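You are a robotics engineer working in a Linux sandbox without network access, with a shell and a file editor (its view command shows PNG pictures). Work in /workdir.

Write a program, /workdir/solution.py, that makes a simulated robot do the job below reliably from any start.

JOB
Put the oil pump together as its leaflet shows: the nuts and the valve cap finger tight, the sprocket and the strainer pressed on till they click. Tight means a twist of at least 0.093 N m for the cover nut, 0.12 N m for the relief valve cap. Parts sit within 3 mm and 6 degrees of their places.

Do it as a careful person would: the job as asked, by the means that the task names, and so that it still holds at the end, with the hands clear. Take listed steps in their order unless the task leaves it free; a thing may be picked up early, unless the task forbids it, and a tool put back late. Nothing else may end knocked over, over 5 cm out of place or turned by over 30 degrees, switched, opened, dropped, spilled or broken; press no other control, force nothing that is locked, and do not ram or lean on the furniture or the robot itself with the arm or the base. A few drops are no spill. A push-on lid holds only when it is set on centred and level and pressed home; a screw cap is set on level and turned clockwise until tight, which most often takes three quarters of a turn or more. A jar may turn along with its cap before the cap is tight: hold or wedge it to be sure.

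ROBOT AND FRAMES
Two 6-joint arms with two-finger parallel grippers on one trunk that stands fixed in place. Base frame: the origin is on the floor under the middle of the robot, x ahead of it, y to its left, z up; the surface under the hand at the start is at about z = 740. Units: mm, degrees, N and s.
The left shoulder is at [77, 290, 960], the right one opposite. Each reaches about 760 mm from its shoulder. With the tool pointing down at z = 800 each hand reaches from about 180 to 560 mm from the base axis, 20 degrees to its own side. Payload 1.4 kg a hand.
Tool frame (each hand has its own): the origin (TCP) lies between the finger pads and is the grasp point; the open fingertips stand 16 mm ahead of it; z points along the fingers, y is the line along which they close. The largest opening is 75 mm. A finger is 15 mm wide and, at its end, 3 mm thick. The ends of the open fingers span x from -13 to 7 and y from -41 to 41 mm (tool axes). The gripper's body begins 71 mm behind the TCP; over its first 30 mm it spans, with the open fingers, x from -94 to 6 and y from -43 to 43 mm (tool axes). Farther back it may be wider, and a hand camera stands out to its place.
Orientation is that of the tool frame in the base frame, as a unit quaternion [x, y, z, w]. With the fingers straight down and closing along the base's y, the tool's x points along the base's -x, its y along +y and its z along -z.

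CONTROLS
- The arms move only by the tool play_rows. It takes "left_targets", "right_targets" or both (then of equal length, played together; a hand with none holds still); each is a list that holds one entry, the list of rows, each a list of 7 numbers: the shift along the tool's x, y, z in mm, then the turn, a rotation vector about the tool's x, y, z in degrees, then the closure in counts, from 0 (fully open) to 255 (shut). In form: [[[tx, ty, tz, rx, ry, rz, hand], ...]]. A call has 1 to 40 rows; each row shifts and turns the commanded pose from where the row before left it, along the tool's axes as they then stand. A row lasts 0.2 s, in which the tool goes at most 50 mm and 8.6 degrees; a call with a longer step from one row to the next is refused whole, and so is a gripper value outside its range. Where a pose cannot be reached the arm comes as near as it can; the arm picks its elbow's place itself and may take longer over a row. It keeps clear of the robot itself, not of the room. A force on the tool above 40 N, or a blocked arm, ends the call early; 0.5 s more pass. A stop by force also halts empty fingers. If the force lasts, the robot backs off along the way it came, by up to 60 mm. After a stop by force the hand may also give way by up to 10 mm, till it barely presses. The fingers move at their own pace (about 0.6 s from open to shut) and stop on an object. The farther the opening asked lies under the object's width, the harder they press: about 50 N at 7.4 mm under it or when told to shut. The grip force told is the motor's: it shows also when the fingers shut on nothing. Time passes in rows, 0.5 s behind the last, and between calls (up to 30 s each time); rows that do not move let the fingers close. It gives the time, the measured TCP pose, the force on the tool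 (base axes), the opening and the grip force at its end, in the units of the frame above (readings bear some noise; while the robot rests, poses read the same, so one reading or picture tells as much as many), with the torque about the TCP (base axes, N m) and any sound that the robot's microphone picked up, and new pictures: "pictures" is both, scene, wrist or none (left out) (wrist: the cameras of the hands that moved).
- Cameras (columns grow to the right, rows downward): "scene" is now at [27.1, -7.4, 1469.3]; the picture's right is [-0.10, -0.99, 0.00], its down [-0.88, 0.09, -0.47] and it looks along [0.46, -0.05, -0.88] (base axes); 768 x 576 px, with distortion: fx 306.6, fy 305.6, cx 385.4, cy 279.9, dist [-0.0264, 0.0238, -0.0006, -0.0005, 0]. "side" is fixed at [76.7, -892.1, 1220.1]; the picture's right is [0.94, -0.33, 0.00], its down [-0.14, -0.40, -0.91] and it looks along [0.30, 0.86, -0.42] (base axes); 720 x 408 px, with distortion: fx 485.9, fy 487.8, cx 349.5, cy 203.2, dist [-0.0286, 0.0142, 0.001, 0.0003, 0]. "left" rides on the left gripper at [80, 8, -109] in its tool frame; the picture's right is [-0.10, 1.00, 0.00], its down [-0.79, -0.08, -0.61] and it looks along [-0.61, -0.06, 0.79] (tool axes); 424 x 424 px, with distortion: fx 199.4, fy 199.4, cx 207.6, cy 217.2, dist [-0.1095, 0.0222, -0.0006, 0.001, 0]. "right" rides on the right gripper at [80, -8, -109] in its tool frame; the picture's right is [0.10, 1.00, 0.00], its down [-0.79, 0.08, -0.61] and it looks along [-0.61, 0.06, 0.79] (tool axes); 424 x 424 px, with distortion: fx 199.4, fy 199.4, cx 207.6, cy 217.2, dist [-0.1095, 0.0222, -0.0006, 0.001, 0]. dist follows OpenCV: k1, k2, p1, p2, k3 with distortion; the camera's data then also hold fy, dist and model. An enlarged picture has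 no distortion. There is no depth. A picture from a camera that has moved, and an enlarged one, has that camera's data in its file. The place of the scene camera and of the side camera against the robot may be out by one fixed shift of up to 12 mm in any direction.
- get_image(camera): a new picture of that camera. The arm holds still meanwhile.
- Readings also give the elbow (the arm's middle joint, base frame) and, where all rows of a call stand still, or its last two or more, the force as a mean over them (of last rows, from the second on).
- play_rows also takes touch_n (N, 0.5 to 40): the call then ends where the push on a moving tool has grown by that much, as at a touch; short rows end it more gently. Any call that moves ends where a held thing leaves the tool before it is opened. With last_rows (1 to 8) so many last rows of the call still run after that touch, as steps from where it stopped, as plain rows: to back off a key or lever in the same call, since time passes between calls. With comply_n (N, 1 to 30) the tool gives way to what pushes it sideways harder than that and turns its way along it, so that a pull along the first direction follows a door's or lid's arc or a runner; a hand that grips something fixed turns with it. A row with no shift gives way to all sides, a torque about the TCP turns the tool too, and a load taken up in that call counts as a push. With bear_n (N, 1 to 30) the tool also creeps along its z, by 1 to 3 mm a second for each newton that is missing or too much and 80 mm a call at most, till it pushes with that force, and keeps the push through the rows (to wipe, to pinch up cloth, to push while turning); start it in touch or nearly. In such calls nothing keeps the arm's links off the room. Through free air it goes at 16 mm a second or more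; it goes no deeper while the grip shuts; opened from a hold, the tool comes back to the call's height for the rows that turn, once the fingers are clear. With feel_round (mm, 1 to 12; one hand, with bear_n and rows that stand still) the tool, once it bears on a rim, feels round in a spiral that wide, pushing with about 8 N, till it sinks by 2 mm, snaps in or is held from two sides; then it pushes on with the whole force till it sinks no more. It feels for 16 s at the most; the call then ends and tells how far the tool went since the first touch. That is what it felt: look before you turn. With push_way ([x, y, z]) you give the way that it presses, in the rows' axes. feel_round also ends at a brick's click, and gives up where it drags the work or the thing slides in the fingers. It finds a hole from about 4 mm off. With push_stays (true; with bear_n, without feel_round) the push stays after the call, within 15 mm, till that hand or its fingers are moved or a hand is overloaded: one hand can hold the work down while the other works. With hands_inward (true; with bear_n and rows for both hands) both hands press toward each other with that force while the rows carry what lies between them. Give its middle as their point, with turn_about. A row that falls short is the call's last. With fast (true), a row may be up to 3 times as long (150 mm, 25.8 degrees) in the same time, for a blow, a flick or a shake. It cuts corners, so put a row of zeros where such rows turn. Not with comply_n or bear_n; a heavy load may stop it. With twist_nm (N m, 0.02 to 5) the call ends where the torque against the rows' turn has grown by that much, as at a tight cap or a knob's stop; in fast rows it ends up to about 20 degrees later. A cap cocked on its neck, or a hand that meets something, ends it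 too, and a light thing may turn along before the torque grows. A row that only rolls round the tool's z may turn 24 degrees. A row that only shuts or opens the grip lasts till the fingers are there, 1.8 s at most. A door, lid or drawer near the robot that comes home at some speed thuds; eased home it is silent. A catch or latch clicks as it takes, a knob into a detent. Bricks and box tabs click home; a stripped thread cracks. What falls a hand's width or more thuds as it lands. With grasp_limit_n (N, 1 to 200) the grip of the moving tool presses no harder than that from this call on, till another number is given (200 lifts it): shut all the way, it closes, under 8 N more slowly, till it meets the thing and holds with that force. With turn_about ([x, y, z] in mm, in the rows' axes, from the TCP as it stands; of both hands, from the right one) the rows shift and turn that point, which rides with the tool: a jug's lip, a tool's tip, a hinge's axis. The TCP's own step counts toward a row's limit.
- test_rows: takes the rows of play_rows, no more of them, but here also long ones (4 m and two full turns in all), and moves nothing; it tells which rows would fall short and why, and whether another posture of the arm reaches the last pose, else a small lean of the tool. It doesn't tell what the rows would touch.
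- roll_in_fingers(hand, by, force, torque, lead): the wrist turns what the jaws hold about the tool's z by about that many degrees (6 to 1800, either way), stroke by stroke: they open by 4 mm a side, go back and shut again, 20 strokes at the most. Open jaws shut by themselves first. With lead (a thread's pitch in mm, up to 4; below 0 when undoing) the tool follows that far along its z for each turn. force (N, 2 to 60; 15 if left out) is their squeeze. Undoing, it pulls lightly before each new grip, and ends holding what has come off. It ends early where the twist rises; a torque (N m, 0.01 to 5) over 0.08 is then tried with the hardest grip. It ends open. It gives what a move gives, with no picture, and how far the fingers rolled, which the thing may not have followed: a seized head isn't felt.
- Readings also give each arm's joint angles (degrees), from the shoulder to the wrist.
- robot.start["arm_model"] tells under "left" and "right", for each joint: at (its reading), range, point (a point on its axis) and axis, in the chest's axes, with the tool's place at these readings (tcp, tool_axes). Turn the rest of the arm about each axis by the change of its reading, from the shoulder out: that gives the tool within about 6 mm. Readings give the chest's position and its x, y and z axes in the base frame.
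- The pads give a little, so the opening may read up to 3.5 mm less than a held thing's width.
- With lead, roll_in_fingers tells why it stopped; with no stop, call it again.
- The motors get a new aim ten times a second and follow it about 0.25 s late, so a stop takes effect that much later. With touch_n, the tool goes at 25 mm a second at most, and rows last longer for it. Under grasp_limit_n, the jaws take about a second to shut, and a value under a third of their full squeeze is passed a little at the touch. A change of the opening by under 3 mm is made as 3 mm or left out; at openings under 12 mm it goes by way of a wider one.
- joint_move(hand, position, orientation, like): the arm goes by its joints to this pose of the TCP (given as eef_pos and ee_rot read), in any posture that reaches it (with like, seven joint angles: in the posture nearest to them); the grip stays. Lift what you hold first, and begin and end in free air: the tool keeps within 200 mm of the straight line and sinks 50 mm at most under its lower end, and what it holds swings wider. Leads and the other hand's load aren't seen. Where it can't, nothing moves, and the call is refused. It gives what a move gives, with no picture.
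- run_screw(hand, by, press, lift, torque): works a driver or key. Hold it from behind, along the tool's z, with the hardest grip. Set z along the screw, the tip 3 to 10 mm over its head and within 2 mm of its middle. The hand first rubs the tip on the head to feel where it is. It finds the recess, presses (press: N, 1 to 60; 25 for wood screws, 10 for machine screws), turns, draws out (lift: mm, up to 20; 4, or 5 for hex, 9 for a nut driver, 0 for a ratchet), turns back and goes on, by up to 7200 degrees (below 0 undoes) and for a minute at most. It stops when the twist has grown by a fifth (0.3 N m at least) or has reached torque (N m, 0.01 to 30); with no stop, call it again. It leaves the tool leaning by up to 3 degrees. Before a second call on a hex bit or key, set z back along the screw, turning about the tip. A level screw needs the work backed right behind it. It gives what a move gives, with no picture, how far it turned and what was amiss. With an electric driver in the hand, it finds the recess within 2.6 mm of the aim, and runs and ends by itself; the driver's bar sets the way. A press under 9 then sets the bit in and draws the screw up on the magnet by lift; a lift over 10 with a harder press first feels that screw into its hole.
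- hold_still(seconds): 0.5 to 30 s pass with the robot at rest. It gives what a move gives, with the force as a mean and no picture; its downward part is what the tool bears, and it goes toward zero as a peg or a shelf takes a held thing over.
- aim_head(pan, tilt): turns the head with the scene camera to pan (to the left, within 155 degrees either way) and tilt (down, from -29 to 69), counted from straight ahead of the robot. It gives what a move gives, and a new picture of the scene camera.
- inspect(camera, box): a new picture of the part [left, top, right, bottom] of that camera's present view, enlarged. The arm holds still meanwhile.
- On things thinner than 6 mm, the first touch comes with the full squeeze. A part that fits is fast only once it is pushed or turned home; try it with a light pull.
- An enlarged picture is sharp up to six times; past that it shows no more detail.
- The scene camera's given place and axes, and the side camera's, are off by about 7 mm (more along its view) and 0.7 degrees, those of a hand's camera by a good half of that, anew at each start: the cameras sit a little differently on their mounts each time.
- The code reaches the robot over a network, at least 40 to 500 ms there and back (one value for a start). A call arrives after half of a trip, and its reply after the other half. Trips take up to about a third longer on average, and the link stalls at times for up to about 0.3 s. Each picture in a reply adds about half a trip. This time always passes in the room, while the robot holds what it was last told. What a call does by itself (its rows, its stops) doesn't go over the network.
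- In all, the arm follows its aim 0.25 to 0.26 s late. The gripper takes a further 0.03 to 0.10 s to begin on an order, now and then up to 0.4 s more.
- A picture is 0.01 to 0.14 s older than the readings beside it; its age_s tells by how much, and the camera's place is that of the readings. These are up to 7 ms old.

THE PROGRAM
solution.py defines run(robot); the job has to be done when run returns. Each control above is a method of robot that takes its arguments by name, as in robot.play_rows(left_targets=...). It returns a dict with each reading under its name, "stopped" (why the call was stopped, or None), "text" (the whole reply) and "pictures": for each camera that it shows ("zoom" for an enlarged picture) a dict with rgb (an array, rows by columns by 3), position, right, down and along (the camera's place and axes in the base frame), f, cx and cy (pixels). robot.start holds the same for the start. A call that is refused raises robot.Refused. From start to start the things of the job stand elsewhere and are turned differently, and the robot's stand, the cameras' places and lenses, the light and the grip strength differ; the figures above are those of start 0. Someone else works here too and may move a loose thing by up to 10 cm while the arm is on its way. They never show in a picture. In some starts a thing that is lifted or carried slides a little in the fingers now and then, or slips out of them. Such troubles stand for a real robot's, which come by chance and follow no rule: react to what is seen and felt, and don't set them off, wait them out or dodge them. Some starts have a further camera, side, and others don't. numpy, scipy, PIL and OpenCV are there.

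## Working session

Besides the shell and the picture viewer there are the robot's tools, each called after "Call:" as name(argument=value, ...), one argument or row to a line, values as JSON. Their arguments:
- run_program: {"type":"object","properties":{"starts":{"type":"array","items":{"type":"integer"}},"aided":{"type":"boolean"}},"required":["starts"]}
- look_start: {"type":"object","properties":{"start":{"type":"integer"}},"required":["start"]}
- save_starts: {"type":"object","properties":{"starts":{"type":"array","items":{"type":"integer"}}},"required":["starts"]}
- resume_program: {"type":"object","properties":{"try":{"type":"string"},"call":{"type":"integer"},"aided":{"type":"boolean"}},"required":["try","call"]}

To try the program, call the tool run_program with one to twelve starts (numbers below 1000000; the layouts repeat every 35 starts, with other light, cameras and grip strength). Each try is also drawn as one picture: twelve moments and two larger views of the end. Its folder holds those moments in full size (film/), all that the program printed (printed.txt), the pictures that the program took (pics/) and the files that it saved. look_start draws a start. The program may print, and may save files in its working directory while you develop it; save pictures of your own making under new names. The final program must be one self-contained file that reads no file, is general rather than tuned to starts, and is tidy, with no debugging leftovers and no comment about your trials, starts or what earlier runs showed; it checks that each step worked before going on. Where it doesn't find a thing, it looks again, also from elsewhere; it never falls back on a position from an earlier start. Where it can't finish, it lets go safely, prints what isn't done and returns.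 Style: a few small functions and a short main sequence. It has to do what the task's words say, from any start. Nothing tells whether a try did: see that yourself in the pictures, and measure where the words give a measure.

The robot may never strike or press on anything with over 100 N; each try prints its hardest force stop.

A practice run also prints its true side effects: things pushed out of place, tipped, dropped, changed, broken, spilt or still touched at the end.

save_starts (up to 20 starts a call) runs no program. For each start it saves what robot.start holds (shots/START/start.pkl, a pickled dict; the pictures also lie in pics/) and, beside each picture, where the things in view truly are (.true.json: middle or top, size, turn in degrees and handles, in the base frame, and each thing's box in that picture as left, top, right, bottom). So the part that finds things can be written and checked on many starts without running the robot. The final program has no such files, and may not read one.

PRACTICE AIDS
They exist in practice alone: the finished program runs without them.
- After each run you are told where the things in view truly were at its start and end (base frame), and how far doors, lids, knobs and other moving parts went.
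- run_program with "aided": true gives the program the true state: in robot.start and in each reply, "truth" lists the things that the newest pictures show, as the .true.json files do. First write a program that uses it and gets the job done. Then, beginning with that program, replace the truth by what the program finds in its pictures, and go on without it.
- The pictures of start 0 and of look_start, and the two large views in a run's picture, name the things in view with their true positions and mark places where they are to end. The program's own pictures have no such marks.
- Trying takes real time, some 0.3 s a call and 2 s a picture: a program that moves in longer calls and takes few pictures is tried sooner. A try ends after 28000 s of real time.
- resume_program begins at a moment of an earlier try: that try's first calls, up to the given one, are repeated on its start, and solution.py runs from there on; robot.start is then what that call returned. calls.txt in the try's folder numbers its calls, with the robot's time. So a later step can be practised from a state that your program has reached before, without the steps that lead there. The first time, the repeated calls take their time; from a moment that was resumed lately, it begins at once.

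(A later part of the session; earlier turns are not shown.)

```bash
cd /workdir; sed -n 270,510p src/70_skills.py
```

```text
    def at(self, z, yaw=0):
        return frame((self.x, self.y, z), (0, 0, self.yaw + yaw))


def fetch(bench, thing, place):
    """Picks a part up, by way of a better spot if need be, and holds it over its place.  Returns the arm."""
    goals = np.array([bench.body.pose @ place.at(place.release, yaw) for yaw in np.arange(0, 360, place.period or 10)])
    rise = max(place.clear, DECK_Z) + 20 - place.release
    needs = bench.besides(thing), rise, (0, -40, -80) if place.lead else (0,)
    for _ in range(3):
        examine(bench, thing)
        transfer, final = plan(bench.arms, thing, goals, *needs)
        arm = transfer.arm
        take(bench, thing, arm, transfer.grasp)
        goal = matched(transfer.goal, transfer.goal @ transfer.grasp @ thing.held, place.period * final)
        if final:
            bench.hover(arm, goal @ inv(thing.held), rise)
            return arm
        set_down(bench, arm, goal)
    raise Trouble(f"the {thing.kind.name} could not be brought to its place")


def sight_body(bench, arm, place):
    """The body's pose as the hand's camera sees it from here."""
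    screens = [other.solid for other in bench.things if other.fitted or other is arm.load]
    view = arm.look(apply(bench.body.pose, (0.8 * place.x, place.y, DECK_Z)), 190, screens)
    score, pose = view.locate(BODY.shape, [bench.body.pose], 6, (2, 2, 2, 0.2, 0.2, 0.2), level=False)
    if score < 0.3:
        raise Trouble("the pump body is not seen")
    return pose


def aim(bench, arm, place):
    """The pose, as the hand's camera sees it from here, in which the held part stands on the body's level 0."""
    regard(arm)
    return matched(sight_body(bench, arm, place) @ place.at(0), arm.load.pose, place.period)


def start_thread(bench, arm):
    """Gives the held part its first turn, while it rests on its thread."""
    axis, angles = (arm.pose @ arm.load.held)[:3, 3], np.arange(10, 181, 10)
    tools = np.array([turned_about(arm.pose, axis, (0, 0, -angle)) for angle in angles])
    relief = Relief(bench.besides(arm.load))
    free = np.cumprod((leeway(arm.solve(tools)) > 2) & (relief.above(relief.coarse, tools, PALM) > 0)).astype(bool)
    if free.any():
        arm.swing(axis, -angles[free][-1], 2, twist_nm=TWIST)


def insert(bench, arm, place):
    """Lets the held part down into its place as far as it goes with a light push."""
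    thing, relief = arm.load, Relief(bench.besides(arm.load))
    for _ in range(3):
        for heights in (14, 9), (4,):
            base = aim(bench, arm, place)
            arm.descend(raised(base, place.clear) @ inv(thing.held), heights, thing.held[:3, 3])
        lowest = 2 - relief.above(relief.fine, base @ inv(thing.held), finger_points(round(arm.width + 2)))
        depth = max(place.release, lowest)
        over = 6 * (lowest < place.release - 2 and (place.home == place.release or place.lead > 0))
        goal = raised(base, depth - over)
        miss = feed(arm, goal, base[2, 3] + place.mouth)
        status(bench, arm, f'fed {miss} over {over}')
        for radius in 3, 5:
            if miss[2] - over > 2.5:
                arm.wiggle(radius, radius * 1.5 * (place.period > 0))
                miss = feed(arm, goal)
                status(bench, arm, f'wiggled {miss}')
        if place.lead and miss[2] - over <= 2.5 and norm(miss[:2]) < 1.5:
            start_thread(bench, arm)
            miss = (arm.pose @ thing.held - goal)[:3, 3]
            status(bench, arm, f'started {miss}')
        if miss[2] - over <= 2.5 and norm(miss[:2]) < (2.5 if place.lead else 4) and depth < place.mouth:
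            return
        arm.ease()
        arm.slide(matched(raised(base, place.clear + 20), arm.pose @ thing.held, place.period) @ inv(thing.held))
        if place.lead:
            arm.swing(base[:3, 3], wrap(yaw_of(thing.pose) - yaw_of(arm.pose @ thing.held) - 90) + 90)
    raise Trouble(f"the {thing.kind.name} does not go into its place")


def press(arm, place):
    """Presses the held part straight down, ever harder.  Returns whether it clicked."""
    tool, arm.clicked, sunk = arm.pose, False, 0
    point = apply(arm.load.held, (0, 0, place.kind.grip[1]))
    for force in range(4, 33, 4):
        arm.push(raised(tool, -sunk), point, force)
        status(B[0], arm, f'push {force}')
        sunk = apply(tool, point)[2] - apply(arm.pose, point)[2]
        if arm.clicked or arm.stopped or sunk > place.release - place.home + 4 + 0.35 * force:
            break
    return arm.clicked


def put_in(bench, thing, place):
    """Brings a loose part to its place and leaves it there."""
    arm = fetch(bench, thing, place)
    insert(bench, arm, place)
    place.fast = place.clicks and tilt_of(arm.pose) > 148 and press(arm, place)
    release(arm)
    place.part, thing.fitted = thing, True
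    thing.pose = matched(bench.body.pose @ place.at(place.home), thing.pose)
    arm.rise(HOVER)
    return arm


def settle(bench, arm, place):
    """Looks how the part sits in its place.  Returns how far it is above home."""
    thing, body = place.part, sight_body(bench, arm, place)
    shape, yaw = thing.kind.shape, yaw_of(inv(body @ place.at(0)) @ thing.pose)
    top = max(place.release, min(place.mouth, place.home + 25)) + 2
    guesses = [T for z in np.arange(place.home, top, 3) for T in thing.kind.variants(body @ place.at(z, yaw), 3)]
    middle = apply(body @ place.at((place.home + top) / 2), shape.middle)
    view = arm.look(middle, shape.size + 10 + top - place.home, bench.screens(thing))
    score, pose = view.locate(shape, guesses, 1.5, (0.3, 0.3, 3, 1, 1, 8), level=False)
    if score < 0.35:
        place.part, thing.fitted = None, False
        raise Trouble(f"the {thing.kind.name} is not seen in its place")
    thing.pose = bench.body.pose @ inv(body) @ pose
    return (inv(body) @ pose)[2, 3] - place.home


def in_bore(bench, place):
    """Whether the part's colour shows down in the valve's bore."""
    mouth = bench.body.pose @ place.at(VALVE_Z)
    view = bench.overlook(mouth[:3, 3], 170).look(mouth[:3, 3], 150)
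    bore = view.covered([([Prism(0, 0.1, disc(11))], mouth)])
    return view.colours[place.kind.colour][bore].mean() > 0.05


def station(bench, place, lengths):
    """The arm, and its grasp on the part at home, that suit best for turning the part to that
    grasp through one of the lengths, in degrees.  Returns these three."""
    home, step = Thing(place.kind, bench.body.pose @ place.at(place.home)), 10
    tools = home.pose @ spin(2, np.arange(0, 360, step))[:, None] @ grasps(home)[:len(PITCHES)]
    relief, best = Relief(bench.besides(place.part)), (np.inf,)
    for arm in bench.arms:
        efforts = effort(arm, tools, place.kind.grip[2], relief)
        for length in lengths:
            costs = np.max([np.roll(efforts, -k, 0) for k in range(length // step + 1)], 0) + 400 / max(length, 60)
            if costs.min() < best[0]:
                best = costs.min(), arm, tools[np.unravel_index(costs.argmin(), costs.shape)], length
    if best[0] == np.inf:
        raise Trouble(f"no way was found to reach the {place.kind.name} in its place")
    return best[1:]


def heading(tool):
    """The direction on the table, in degrees, along which the jaws close."""
    return np.degrees(np.arctan2(tool[1, 1], tool[0, 1]))


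def tighten(bench, place, high):
    """Screws a part down, stroke by stroke, till it twice resists the twist at its seat."""
    arm, last, length = station(bench, place, (60, 120, 180))
    thing, axis, tight = place.part, (bench.body.pose @ place.at(0))[:3, 3], 0
    opening = thing.kind.grip[2] + 2 * GAP + 2
    arm.open_to(opening)
    for stroke in range(int(2 * 360 * (place.mouth - place.home) / place.lead / length)):
        angle = (yaw_of(thing.pose) + 90 - heading(last) - 8) % 60 + 8 + (length - 60) * (not tight)
        start = raised(turned_about(last, axis, (0, 0, angle)), high)
        if stroke:
            arm.swing(axis, angle - (heading(arm.pose) - heading(last) + 60) % 360 + 60)
        else:
            bench.hover(arm, start, HOVER)
        close_in(arm, start, (0,) if stroke else (16, 6, 0))
        grip(arm, thing)
        before = heading(arm.pose)
        arm.swing(axis, -angle, 4 * (place.home + high > place.release - 1), twist_nm=TWIST)
        stopped, turned = arm.stopped, (before - heading(arm.pose) + 20) % 360 - 20
        status(bench, arm, f'stroke {turned:.0f} of {angle:.0f}')
        thing.pose, arm.load = turned_about(thing.pose, axis, (0, 0, heading(arm.pose) - 90 - yaw_of(thing.pose))), None
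        arm.open_to(opening)
        high = settle(bench, arm, place) if stopped or stroke % 2 else high - place.lead * turned / 360
        tight = tight + 1 if stopped and high < 1.5 else 0
        if tight == 2:
            break
    arm.rise(HOVER)
    return tight == 2


def press_again(bench, place, high):
    """Takes a new hold of a part that has not clicked and presses it.  Returns whether it clicked."""
    arm, tool, _ = station(bench, place, (0,))
    arm.open_to(place.kind.grip[2] + 2 * GAP)
    bench.hover(arm, raised(tool, high), HOVER)
    close_in(arm, raised(tool, high), (16, 6, 0))
    grip(arm, place.part)
    clicked = press(arm, place)
    release(arm)
    arm.rise(HOVER)
    return clicked


def choose(bench, place):
    """A loose part for a place: the nearest of its kind."""
    if place.kind is IDLER:
        drive = next(thing for thing in bench.things if thing.kind is DRIVE)
        place.yaw = 22.5 - yaw_of(inv(bench.body.pose) @ drive.pose)
    loose = [thing for thing in bench.things if thing.kind is place.kind and not thing.fitted]
    return min(loose or [search(bench, place.kind)], key=lambda thing: norm(thing.middle - bench.body.middle))


def mount(bench, place):
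    """Puts a part in its place, unless one is there, and makes sure that it is home."""
    arm = None if place.part else put_in(bench, choose(bench, place), place)
    if place.kind in (PLUNGER, SPRING):
        place.fast = in_bore(bench, place)
        place.part.fitted, place.part = place.fast, place.part if place.fast else None
    else:
        if arm is None:
            arm, tool, _ = station(bench, place, (0,))
            bench.hover(arm, tool, HOVER + 10)
        high = settle(bench, arm, place)
        if place.lead:
            place.fast = tighten(bench, place, high)
        elif place.clicks:
            place.fast = place.fast or press_again(bench, place, high)
        else:
            place.fast = high < 2.5
    if not place.fast:
        raise Trouble(f"the {place.kind.name} is not home")


def leaflet():
    """The places, in the order in which they are filled."""
    return [Place(DRIVE, DRIVE_X, 0, 41.3, FLOOR_Z, 16.2, 16.2),
            Place(IDLER, IDLER_X, 0, 51.3, 51.3, 40, FLOOR_Z, period=45),
            Place(COVER, 0, 0, 99.5, 66.5, 52, 52, period=360),
            *(Place(NUT, *stud, STUD_Z, STUD_Z, 67, 60.5, lead=1.25) for stud in STUDS),
            Place(PLUNGER, VALVE_X, 0, VALVE_Z, VALVE_Z, 62, 16),
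            Place(SPRING, VALVE_X, 0, 71, 71, 58, 38),
            Place(CAP, VALVE_X, 0, VALVE_Z, VALVE_Z, 70.5, 66, lead=1.5),
            Place(SPROCKET, DRIVE_X, 0, 99.5, 99.5, 89, 83.3, clicks=True),
            Place(STRAINER, SOCKET_X, 0, SOCKET_Z, SOCKET_Z, 39, 32, clicks=True)]
```

```bash
cd /workdir; cat dev/d_log.py dev/d_run.py dev/build.py dev/ed.py
```

```text
import pickle,time,traceback,inspect as _insp
LOG=[];T0=time.process_time()
KINDS={'oil pump body':BODY,'drive gear':DRIVE,'idler gear':IDLER,'pump cover':COVER,'relief plunger':PLUNGER,'relief spring':SPRING,'cover nut':NUT,'drive sprocket':SPROCKET,'relief valve cap':CAP,'pickup strainer':STRAINER,'gear board':GEAR_BOARD,'valve board':VALVE_BOARD}
NAMES={id(v.shape):k for k,v in KINDS.items()};NAMES[id(PADS)]='pads'
np.set_printoptions(precision=1,suppress=True,linewidth=200)
def _stack(): return [f.name for f in traceback.extract_stack()[:-2] if f.name not in('<module>','run','<genexpr>','<lambda>') and not f.name.startswith('_')][-6:]
def say(*a): LOG.append(dict(tag='say',text=' '.join(map(str,a))))
_note=Arm.note
def note(s,r):
    _note(s,r);s.reply=r
    LOG.append(dict(tag='move',hand=s.name,t=r['time_s'],q=s.q.copy(),pose=s.pose,w=s.width,F=r[s.name+'_force'],M=r[s.name+'_wrist_torque'],stopped=s.stopped,by=_stack(),text=r.get('text'),extra={k:v for k,v in r.items() if not k.startswith(('left','right','chest','head','stopped')) and k not in('pictures','text','arm_model','truth','stopped','time_s')}))
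Arm.note=note
_play=Arm.play
def play(s,frames=(),*a,**k):
    aim=frames[-1] if len(frames) else s.aim
    _play(s,frames,*a,**k);LOG[-1]['aim']=aim;LOG[-1]['opt']=k
Arm.play=play
_slide=Arm.slide
def slide(s,T,*a,**k):
    _slide(s,T,*a,**k);LOG[-1]['point']=a[1] if len(a)>1 else k.get('point',PINCH);LOG[-1]['wantpose']=T
Arm.slide=slide
_look=Arm.look
def look(s,*a,**k):
    v=_look(s,*a,**k)
    v.entry=dict(tag='look',hand=s.name,by=_stack(),jpg=cv2.imencode('.png',v.rgb)[1],camera=v.camera,focal=v.focal,centre=v.centre,pose=s.pose,q=s.q.copy(),w=s.width,fits=[],
        screens=[(next((n for n,K in KINDS.items() if K.shape.prisms is p),None),T) for p,T in v.screens]);LOG.append(v.entry);return v
Arm.look=look
_locate=View.locate
def locate(s,shape,guesses,*a,**k):
    r=_locate(s,shape,guesses,*a,**k)
    if hasattr(s,'entry'): s.entry['fits'].append((NAMES.get(id(shape)),guesses[0],*r))
    return r
View.locate=locate
_plan=plan
def plan(arms,thing,*a,**k):
    t=time.process_time();r=_plan(arms,thing,*a,**k);x=r[0];lean=lambda T:round(180-tilt_of(T))
    LOG.append(dict(tag='say',text=f"plan {thing.kind.name} {x.arm.name} final={r[1]} cost {x.cost:.1f} lean {lean(thing.pose@x.grasp)}>{lean(x.goal@x.grasp)} q {x.arm.solve(thing.pose@x.grasp).round()} {x.arm.solve(x.goal@x.grasp).round()} {time.process_time()-t:.1f}s"));return r
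def dump():
    pickle.dump(LOG,open('log.pkl','wb'));_print('cpu',round(time.process_time()-T0),'calls',sum(e['tag']=='move' for e in LOG),'looks',sum(e['tag']=='look' for e in LOG))
B=[];_run=run;_print=print
def print(*a): say('PRINT',*a);_print(*a)
def status(b,arm,label):
    thing=arm.load;P=inv(b.body.pose)@arm.pose@thing.held;r=arm.reply
    say(f"  {label}: at",P[:3,3],'tilt %.1f'%tilt_of(P),'yaw %.0f'%yaw_of(P),'F',r[arm.name+'_force'],'Mz',r[arm.name+'_wrist_torque'][2],'w',arm.width,'lag %.1f'%arm.lag,(arm.stopped or '')[:40],r.get('heard') or '')
_settle=settle
def settle(b,arm,place):
    h=_settle(b,arm,place);say('  seen %.2f'%[e for e in LOG if e['tag']=='look'][-1]['fits'][0][2],'high %.1f'%h,twist(inv(b.body.pose)@place.part.pose));return h
_overview=overview
def overview(robot):
    tr=robot.aim_head(pan=0,tilt=60).get('truth');v=_overview(robot);LOG.append(dict(tag='overview',truth=tr,jpg=cv2.imencode('.jpg',v.rgb,[cv2.IMWRITE_JPEG_QUALITY,97,cv2.IMWRITE_JPEG_SAMPLING_FACTOR,cv2.IMWRITE_JPEG_SAMPLING_FACTOR_444])[1],camera=v.camera,focal=v.focal,centre=v.centre));return v
def state(b): return dict(tag='bench',body=b.body.pose,things=[(t.kind.name,t.pose,t.fitted) for t in b.things],correction=b.correction,table=b.table,arms=[(a.foot,a.offsets,a.mount,a.magnify) for a in b.arms])
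_survey=survey
def survey(b):
    B[:]=[b];_survey(b);LOG.append(state(b));say('survey',len([t for t in b.things if t.kind.grip]),'parts',[f'{t.kind.name} {tilt_of(t.pose):.0f}' for t in b.things if tilt_of(t.pose)>5])
_adjust=adjust
def adjust(arm,*a): arm.misses=_adjust(arm,*a);return arm.misses
_calibrate=calibrate
def calibrate(a,*x):
    try: _calibrate(a,*x)
    finally: say(a.name,'cal',getattr(a,'misses',None),'foot',(a.foot-a.stand)[:3,3],'off',a.offsets,'mag %.4f'%a.magnify)
_recognise=recognise
def recognise(v,kind,*a):
    r=_recognise(v,kind,*a)
    if hasattr(v,'entry'): v.entry['fits']=[(NAMES[id(kind.shape)],r[1],*r)];say('  recognised',kind.name,'%.2f'%r[0],r[1][:3,3],'tilt %.0f'%tilt_of(r[1]),'low %.1f'%kind.shape.lowest(r[1]))
    return r
_examine=examine
def examine(b,t):
    p=t.middle;_examine(b,t);say('  moved by',t.middle-p);LOG.append(state(b))
_mount=mount
def mount(b,place): say('>>',place.kind.name,'t',max(a.reply['time_s'] for a in b.arms));_mount(b,place)
def run(robot):
    try: _run(robot)
    except Exception: print('Trace',traceback.format_exc()[-900:])
    finally: dump()
import sys,glob
main=sys.argv[1] if len(sys.argv)>1 else None
fs=[f for f in sorted(glob.glob('/workdir/src/[0-8]*.py'))]
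lib=''.join(open(f).read() for f in fs)
open('/workdir/dev/lib.py','w').write(lib)
if main!='lib':
    src=lib+(open('/workdir/src/90_main.py').read() if glob.glob('/workdir/src/90_main.py') else '')
    if main: src+=''.join('\n'+open('/workdir/dev/'+m).read() for m in sys.argv[1:])
    compile(src,'solution.py','exec'); open('/workdir/solution.py','w').write(src)
def sub(f,a,b):
    s=open('/workdir/'+f).read();assert s.count(a)==1,(f,a,s.count(a));open('/workdir/'+f,'w').write(s.replace(a,b))
def cut(f,a,b,new):
    s=open('/workdir/'+f).read();i=s.index(a);j=s.index(b,i) if b else len(s);open('/workdir/'+f,'w').write(s[:i]+new+s[j:])
```

```bash
cd /workdir; cat dev/mock.py dev/lg.py dev/sv1.py dev/study.py dev/study2.py dev/mos.py dev/pick.py dev/says.py; ls -la /tmp/*.pkl; ls runs
```

```text
"""crash test: perfect kinematic robot, vision answers with its guess"""
import sys,pickle,glob,json,os,numpy as np
sys.path.insert(0,'/workdir');sys.path.insert(0,'/workdir/dev');os.chdir('/tmp')
import solution as S
from scipy.spatial.transform import Rotation
class Refused(Exception): pass
class Robot:
    Refused=Refused
    def __init__(s,n):
        s.start=pickle.load(open(f'/workdir/shots/{n}/start.pkl','rb'));s.t=0;s.looks=0
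        s.start['truth']=[t for f in glob.glob(f'/workdir/shots/{n}/pics/*.true.json') for t in json.load(open(f))['things']]
        s.T={h:S.frame(s.start[h+'_eef_pos'],Rotation.from_quat(s.start[h+'_ee_rot']).as_matrix()) for h in('left','right')};s.w={h:75. for h in s.T}
    def reply(s):
        r=dict(stopped=None,time_s=s.t,text='',pictures=s.start['pictures'],truth=[])
        for h,T in s.T.items(): r.update({h+'_eef_pos':T[:3,3].copy(),h+'_ee_rot':Rotation.from_matrix(T[:3,:3]).as_quat(),h+'_grip_width':s.w[h],h+'_force':[0,0,0],h+'_wrist_torque':[0,0,0]})
        return r
    def play_rows(s,**k):
        for h in s.T:
            if h+'_targets' in k:
                rows=k[h+'_targets'][0];assert 1<=len(rows)<=40;json.dumps(k);s.t+=.2*len(rows)+.9
                for r in rows:
                    assert np.linalg.norm(r[:3])<=50 and np.linalg.norm(r[3:6])<=8.6*(3 if k.get('fast') else 1),r
                    s.T[h]=s.T[h]@S.frame(r[:3],r[3:6])
                s.w[h]=75*(1-r[6]/255)
                if r[6]==255 and B: s.w[h]=min((t for t in B[0].things if t.kind.grip),key=lambda t:np.linalg.norm(S.apply(t.pose,(t.kind.grip[0],0,t.kind.grip[1]))-S.apply(s.T[h],S.PINCH))).kind.grip[2]-1
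        r=s.reply()
        if 'twist_nm' in k and np.random.rand()<.3: r['stopped']='twist'
        return r
    def joint_move(s,hand,position,orientation): s.t+=1;return s.reply()
    def aim_head(s,**k): return s.reply()
    def inspect(s,camera,box):
        p=s.start['pictures'][camera];H,W=p['rgb'].shape[:2];assert 0<=box[0]<box[2]<=W and 0<=box[1]<box[3]<=H,box;s.t+=.5;s.looks+=1
        return dict(pictures=dict(zoom=p))
B=[];_i=S.Bench.__init__
def init(s,*a): _i(s,*a);B[:]=[s]
S.Bench.__init__=init
import ds
TILES=pickle.load(open('/tmp/tiles.pkl','rb'));N=[0]
S.overview=lambda robot:S.stitched([S.View(p) for p in TILES[N[0]]['tiles']])
_loc,_fit,_rec=S.View.locate,S.View.fit,S.recognise
def loc(s,shape,G,*a,**k):
    if not hasattr(s,'entry'): return _loc(s,shape,G,*a,**k)
    T=G[len(G)//2] if len(G) in(3,5,9) and np.allclose(G[0][:3,:3],G[-1][:3,:3]) and not np.allclose(G[0][:2,3],G[-1][:2,3]) else G[0]
    if k.get('rough'): T=G[4]
    s.entry['fits'].append(('x',T,.7,T));return .7,T
S.View.locate=loc
S.View.fit=lambda s,shape,T,*a,**k:(.7,T) if hasattr(s,'entry') else _fit(s,shape,T,*a,**k)
def rec(v,kind,px,*a):
    if not hasattr(v,'entry'): return _rec(v,kind,px,*a)
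    return 1,min((t for t in B[0].things if t.kind is kind),key=lambda t:np.linalg.norm(v.pixels(t.middle)-px)).pose
S.recognise=rec
_in=S.in_bore;S.in_bore=lambda *a:_in(*a) or True
_press=S.press;S.press=lambda *a:_press(*a) or True
if __name__=='__main__':
    for n in sys.argv[1:]:
        N[0]=int(n);S.LOG.clear();r=Robot(n);S.run(r);print('start',n,'time',round(r.t),'looks',r.looks)
        for e in S.LOG:
            if e['tag']=='say' and os.environ.get('V') and e['text'][0]!=' ': print('  ',e['text'])
from lib import *
import sys,pickle,glob
sys.path.insert(0,'/workdir/dev')
from mont import mont
np.set_printoptions(precision=1,suppress=True,linewidth=200)
KINDS={'oil pump body':BODY,'drive gear':DRIVE,'idler gear':IDLER,'pump cover':COVER,'relief plunger':PLUNGER,'relief spring':SPRING,'cover nut':NUT,'drive sprocket':SPROCKET,'relief valve cap':CAP,'pickup strainer':STRAINER,'gear board':GEAR_BOARD,'valve board':VALVE_BOARD}
SH={k:v.shape for k,v in KINDS.items()};SH['pads']=PADS
def runs(n): return {int(p.split('start')[1].split('/')[0]):p for p in sorted(glob.glob(f'/workdir/runs/{int(n):03d}_start*/log.pkl'))}
def log(n,s): return pickle.load(open(runs(n)[int(s)],'rb'))
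def view(e):
    C=e['camera'];v=View(dict(rgb=cv2.imdecode(e['jpg'],1),right=C[:3,0],down=C[:3,1],along=C[:3,2],position=C[:3,3],f=e['focal'][0],fy=e['focal'][1],cx=e['centre'][0],cy=e['centre'][1]),C)
    v.screens=[(SH[n].prisms if n else fingers(e['w']),T) for n,T in e['screens'] if n or 'pose' in e];return v
def overlay(e,size=424,raw=False,guess=False):
    v=view(e);k=size/v.rgb.shape[1];im=cv2.resize(v.rgb,None,fx=k,fy=k,interpolation=cv2.INTER_CUBIC)
    for name,G,sc,T in [] if raw else e['fits']:
        if name not in SH: continue
        if name=='pads': v.screens=[]
        for P,col in [(G,(255,0,255))]*guess+[(T,(0,255,0))]:
            for p in v.trace(SH[name],P,500)[1]: cv2.circle(im,tuple(int(round(c)) for c in ((p+.5)*k-.5)*8),4,col,-1,cv2.LINE_AA,3)
    return im
def looks(L,idx,cols=4,size=424,**k):
    mont([overlay(L[i],size,**k) for i in idx],cols,'/workdir/dev/v.png',None,[f"{i} {L[i]['by'][-1]} "+' '.join(f"{f[2]:.2f}" for f in L[i]['fits']) for i in idx])
def table(L,a=0,b=None,short=False):
    for i,e in list(enumerate(L))[a:b]:
        if e['tag']=='say': print(i,e['text'])
        elif e['tag']=='look': print(i,'LOOK',e['by'][-1],[(f[0],round(f[2],2),str(twist(frame(-apply(f[1],SH[f[0]].middle))@f[3]@inv(f[1])@frame(apply(f[1],SH[f[0]].middle))))) for f in e['fits'] if f[0] in SH][:3])
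        elif e['tag']=='move' and not short: print(i,e['hand'][0],'/'.join(x for x in e['by'][-5:] if x not in('play','follow','note'))[-24:],apply(e['pose'],PINCH),*(('err',apply(e['pose'],PINCH)-apply(e['wantpose'],PINCH)) if 'wantpose' in e else ()),'F',np.array(e['F']),'Mz',e['M'][2],'w',e['w'],(e['stopped'] or '')[:90],e['extra'] or '')
if __name__=='__main__':
    L=log(sys.argv[2],sys.argv[3]);A=[int(x) for x in sys.argv[4:]]
    if sys.argv[1]=='t': table(L,*A)
    elif sys.argv[1]=='s': table(L,*A,short=True)
    else:
        idx=[i for i,e in list(enumerate(L))[slice(*A) if len(A)==2 else slice(None)] if e['tag']=='look'] if len(A) in(0,2) else A
        looks(L,idx,cols=min(len(idx),5 if len(idx)>8 else 4),size=380 if len(idx)>8 else 424,raw=sys.argv[1]=='r',guess=sys.argv[1]=='g')
from lib import *
import pickle,time,sys
np.set_printoptions(precision=1,suppress=True,linewidth=200)
KINDS={'oil pump body':BODY,'drive gear':DRIVE,'idler gear':IDLER,'pump cover':COVER,'relief plunger':PLUNGER,'relief spring':SPRING,'cover nut':NUT,'drive sprocket':SPROCKET,'relief valve cap':CAP,'pickup strainer':STRAINER,'gear board':GEAR_BOARD,'valve board':VALVE_BOARD}
M=pickle.load(open('/tmp/tiles.pkl','rb'));ims=[]
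for s in map(int,sys.argv[1:]):
    m=M[s];t=time.time();v=overview([View(p) for p in m['tiles']]);C=v.colours=colours(v)
    area=filled(v,patches(C['table'],5000)[0])&~covered(v,[PLATFORM.solid],15)
    known=find_leaflet(v,C['white']&area)
    area&=~covered(v,[x.solid for x in known])
    T=find_body(v,C['blue']&area,True);tr={t['name']:t for t in m['truth']};b=tr['oil pump body']
    out=f"{s} body {apply(T,(0,0,36))-b['centre']} yaw {wrap(yaw_of(T)-b['yaw']):.0f}"
    lev=frame((*T[:2,3],TABLE_Z),(0,0,yaw_of(T)));v.camera=lev@inv(T)@v.camera
    W=frame((*b['centre'][:2],740),(0,0,yaw_of(T)+wrap(b['yaw']-yaw_of(T),180)))@inv(lev)
    known+=[Thing(BODY,lev)]+find_boards(v,C['wood']&area);v.screens=[x.solid for x in known if x.kind is not LEAFLET]+[PLATFORM.solid]
    F=find_parts(v,[DRIVE,IDLER,COVER,NUT,NUT,NUT,PLUNGER,SPRING,CAP,SPROCKET,STRAINER],known,area)
    print(out,'found',len(F),'%.1fs'%(time.time()-t))
    for x in known[1:]+F:
        c=[t for t in m['truth'] if KINDS.get(t['name']) is x.kind];P=apply(W@x.pose,(0,0,x.kind.shape.middle[2]))
        t=min(c,key=lambda t:norm(P-t['centre']),default=dict(centre=[0,0,0],tilt=0));e=P-t['centre'];sc=getattr(x,'score',9);rv=getattr(x,'rival',[])
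        if norm(e)>6 or abs(tilt_of(x.pose)-t['tilt'])>6 or sc<.97: print('    ',x.kind.name,'%.2f'%sc,e,'tilt %.0f/%d'%(tilt_of(x.pose),t['tilt']))
from lg import *
import json,time
def bench(n,az=0):
    class R: start=pickle.load(open(f'/workdir/shots/{n}/start.pkl','rb'))
    b=Bench(R);TT={(t['name'],*t['centre']):t for f in glob.glob(f'/workdir/shots/{n}/pics/*.true.json') for t in json.load(open(f))['things'] if 'size' in t}
    for t in TT.values():
        if t['name'] not in KINDS: continue
        K=KINDS[t['name']];h=t['size'][2];T=frame((*t['centre'][:2],t['centre'][2]-h/2 if t['centre'][2]-h/2>743 else 740),(0,0,t['yaw']))
        if t['tilt']:
            T=frame(t['centre'])@spin(2,t['yaw']+az)@spin(1,t['tilt'])@frame((0,0,-h/2))
            if t['tilt']>60: T[2,3]+=740-apply(T,K.shape.points)[:,2].min()
        b.things.append(Thing(K,T))
        if K is BODY: b.body=b.things[-1]
    return b
if __name__=='__main__':
    b=bench(19);t=[t for t in b.things if t.kind is NUT][0]
    b.things.append(Thing(COVER,b.body.pose@frame((0,0,52))))
    rel=Relief(b.besides(t))
    goals=np.array([b.body.pose@frame((-46,30,67),(0,0,y)) for y in range(0,360,10)])
    for turns in((0,),(0,-40),(0,-40,-80)): print(turns,min(transfers(b.arms,t,goals,rel,21,turns),key=cost_of).cost)
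    print(spin(2,(0,-40)).shape, t.pose[:3,3])
from study import *
def places():
    return [Place(DRIVE,DRIVE_X,0,16.2,41.3,16.2),Place(IDLER,IDLER_X,0,26.3,51.3,40,45),Place(COVER,0,0,52,99.5,52,360),*[Place(NUT,*s,59.8,68.2,67,lead=1.25) for s in STUDS],
     Place(PLUNGER,VALVE_X,0,16,72,62),Place(SPRING,VALVE_X,0,38,71,58),Place(CAP,VALVE_X,0,65.6,72,70.5,lead=1.5),Place(SPROCKET,DRIVE_X,0,82,99.5,94,clicks=True),Place(STRAINER,SOCKET_X,0,36,52,46,clicks=True)]
for n in map(int,sys.argv[2:]):
    b=bench(n,int(sys.argv[1]));out=[]
    for place in places():
        t=next((t for t in b.things if t.kind is place.kind and not t.fitted),None)
        if t is None: out.append('-');continue
        goals=np.array([b.body.pose@place.at(place.release,yaw) for yaw in np.arange(0,360,place.period or 10)])
        rise=max(place.mouth,DECK_Z)+20-place.release;t0=time.time()
        try: x,f=plan(b.arms,t,goals,b.besides(t),rise,(0,-40,-80) if place.lead else (0,));r=f"{x.cost:.0f}{'' if f else '*'}"
        except Trouble:
            rel=Relief(b.besides(t));c=min(effort(a,t.pose@grasps(t),t.kind.grip[2],rel).min() for a in b.arms)
            r=f"NO[{t.kind.name} take {c:.0f} at {t.pose[:2,3].round()} tilt {tilt_of(t.pose):.0f}]"
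        t.pose=b.body.pose@place.at(place.home);t.fitted=True
        if place.lead:
            try: r+=f"/{stroke_range(b,t,place)[2]}"
            except Trouble: r+='/NO'
        out.append(r+(f"({time.time()-t0:.0f}s)" if time.time()-t0>5 else ''))
    print(n,b.body.pose[:2,3].round(),' '.join(out),flush=True)
from lib import *
import ds,pickle
def mosaic(pics,scale=1.5,x=(90,860),y=(-860,720)):
    eye=np.array(pics[0]['position'],float);f=scale*(eye[2]-TABLE_Z)
    size=np.array([y[1]-y[0],x[1]-x[0]])*scale
    pic=dict(position=eye,right=(0,-1,0),down=(-1,0,0),along=(0,0,-1),f=f,cx=(y[1]-eye[1])*scale,cy=(x[1]-eye[0])*scale)
    K=lambda p:np.array([[p['f'],0,p['cx']],[0,p.get('fy',p['f']),p['cy']],[0,0,1]])@np.array([p['right'],p['down'],p['along']],float)
    tot=0;W=0
    for p in pics:
        h,w=p['rgb'].shape[:2];H=K(pic)@inv(K(p))
        wt=np.minimum.outer(np.minimum(np.arange(h),np.arange(h)[::-1]),np.minimum(np.arange(w),np.arange(w)[::-1])).astype(np.float32)**2
        wt=cv2.warpPerspective(wt,H,tuple(size.astype(int)))[...,None]
        tot=tot+wt*cv2.warpPerspective(p['rgb'],H,tuple(size.astype(int)),flags=cv2.INTER_CUBIC,borderMode=cv2.BORDER_REPLICATE);W=W+wt
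    pic['rgb']=(tot/np.maximum(W,1e-6)).round().astype(np.uint8);return pic
if __name__=='__main__':
    M={}
    for s in ds.paths():
        L=ds.load(s,('base','tile'));M[s]=dict(base=L[0]['pic'],tiles=[e['pic'] for e in L[1:]],truth=L[0]['truth'])
    pickle.dump(M,open('/tmp/tiles.pkl','wb'))
    print(list(M),{k:v for k,v in M[1]['tiles'][0].items() if k!='rgb'})
    a=mosaic(M[9]['tiles'])['rgb'];b=mosaic(M[31]['tiles'])['rgb']
    cv2.imwrite('v.png',cv2.resize(np.vstack([a[150:1000],b[150:1000]]),None,fx=.8,fy=.8,interpolation=cv2.INTER_AREA)[...,::-1])
from lg import *
out=[]
for a in sys.argv[2:]:
    s,i=a.split(':');L=log(sys.argv[1],s)
    for j in i.split(','): out.append(L[int(j)])
n=len(out);looks(out,list(range(n)),min(n,5),380,guess=True)
from lg import *
for s in [int(x) for x in sys.argv[2:]] or runs(sys.argv[1]):
    print('=====',s)
    for i,e in enumerate(log(sys.argv[1],s)):
        if e['tag']=='say': print(i,e['text'][:260])
-rw-r--r-- 1 agent agent  50074183 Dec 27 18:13 /tmp/log.pkl
-rw-r--r-- 1 agent agent 319435196 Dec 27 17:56 /tmp/tiles.pkl
003_start0
004_start0
005_start0
005_start13
005_start19
005_start8
006_start12
006_start8
006_start9
007_start2
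007_start26
008_start0
008_start1
008_start10
008_start11
008_start12
008_start13
008_start16
008_start28
008_start31
008_start6
008_start8
008_start9
009_start31
010_start31
011_start13
011_start19
011_start8
012_start19
012_start8
013_start19
013_start8
014_start13
014_start19
014_start28
014_start32
015_start16
016_start0
016_start13
016_start19
016_start28
016_start29
016_start30
016_start32
016_start8
017_start0
017_start13
017_start19
017_start28
017_start29
017_start30
017_start32
017_start8
018_start35
018_start36
018_start37
018_start38
018_start39
018_start40
018_start41
018_start43
018_start45
018_start46
018_start47
018_start49
```

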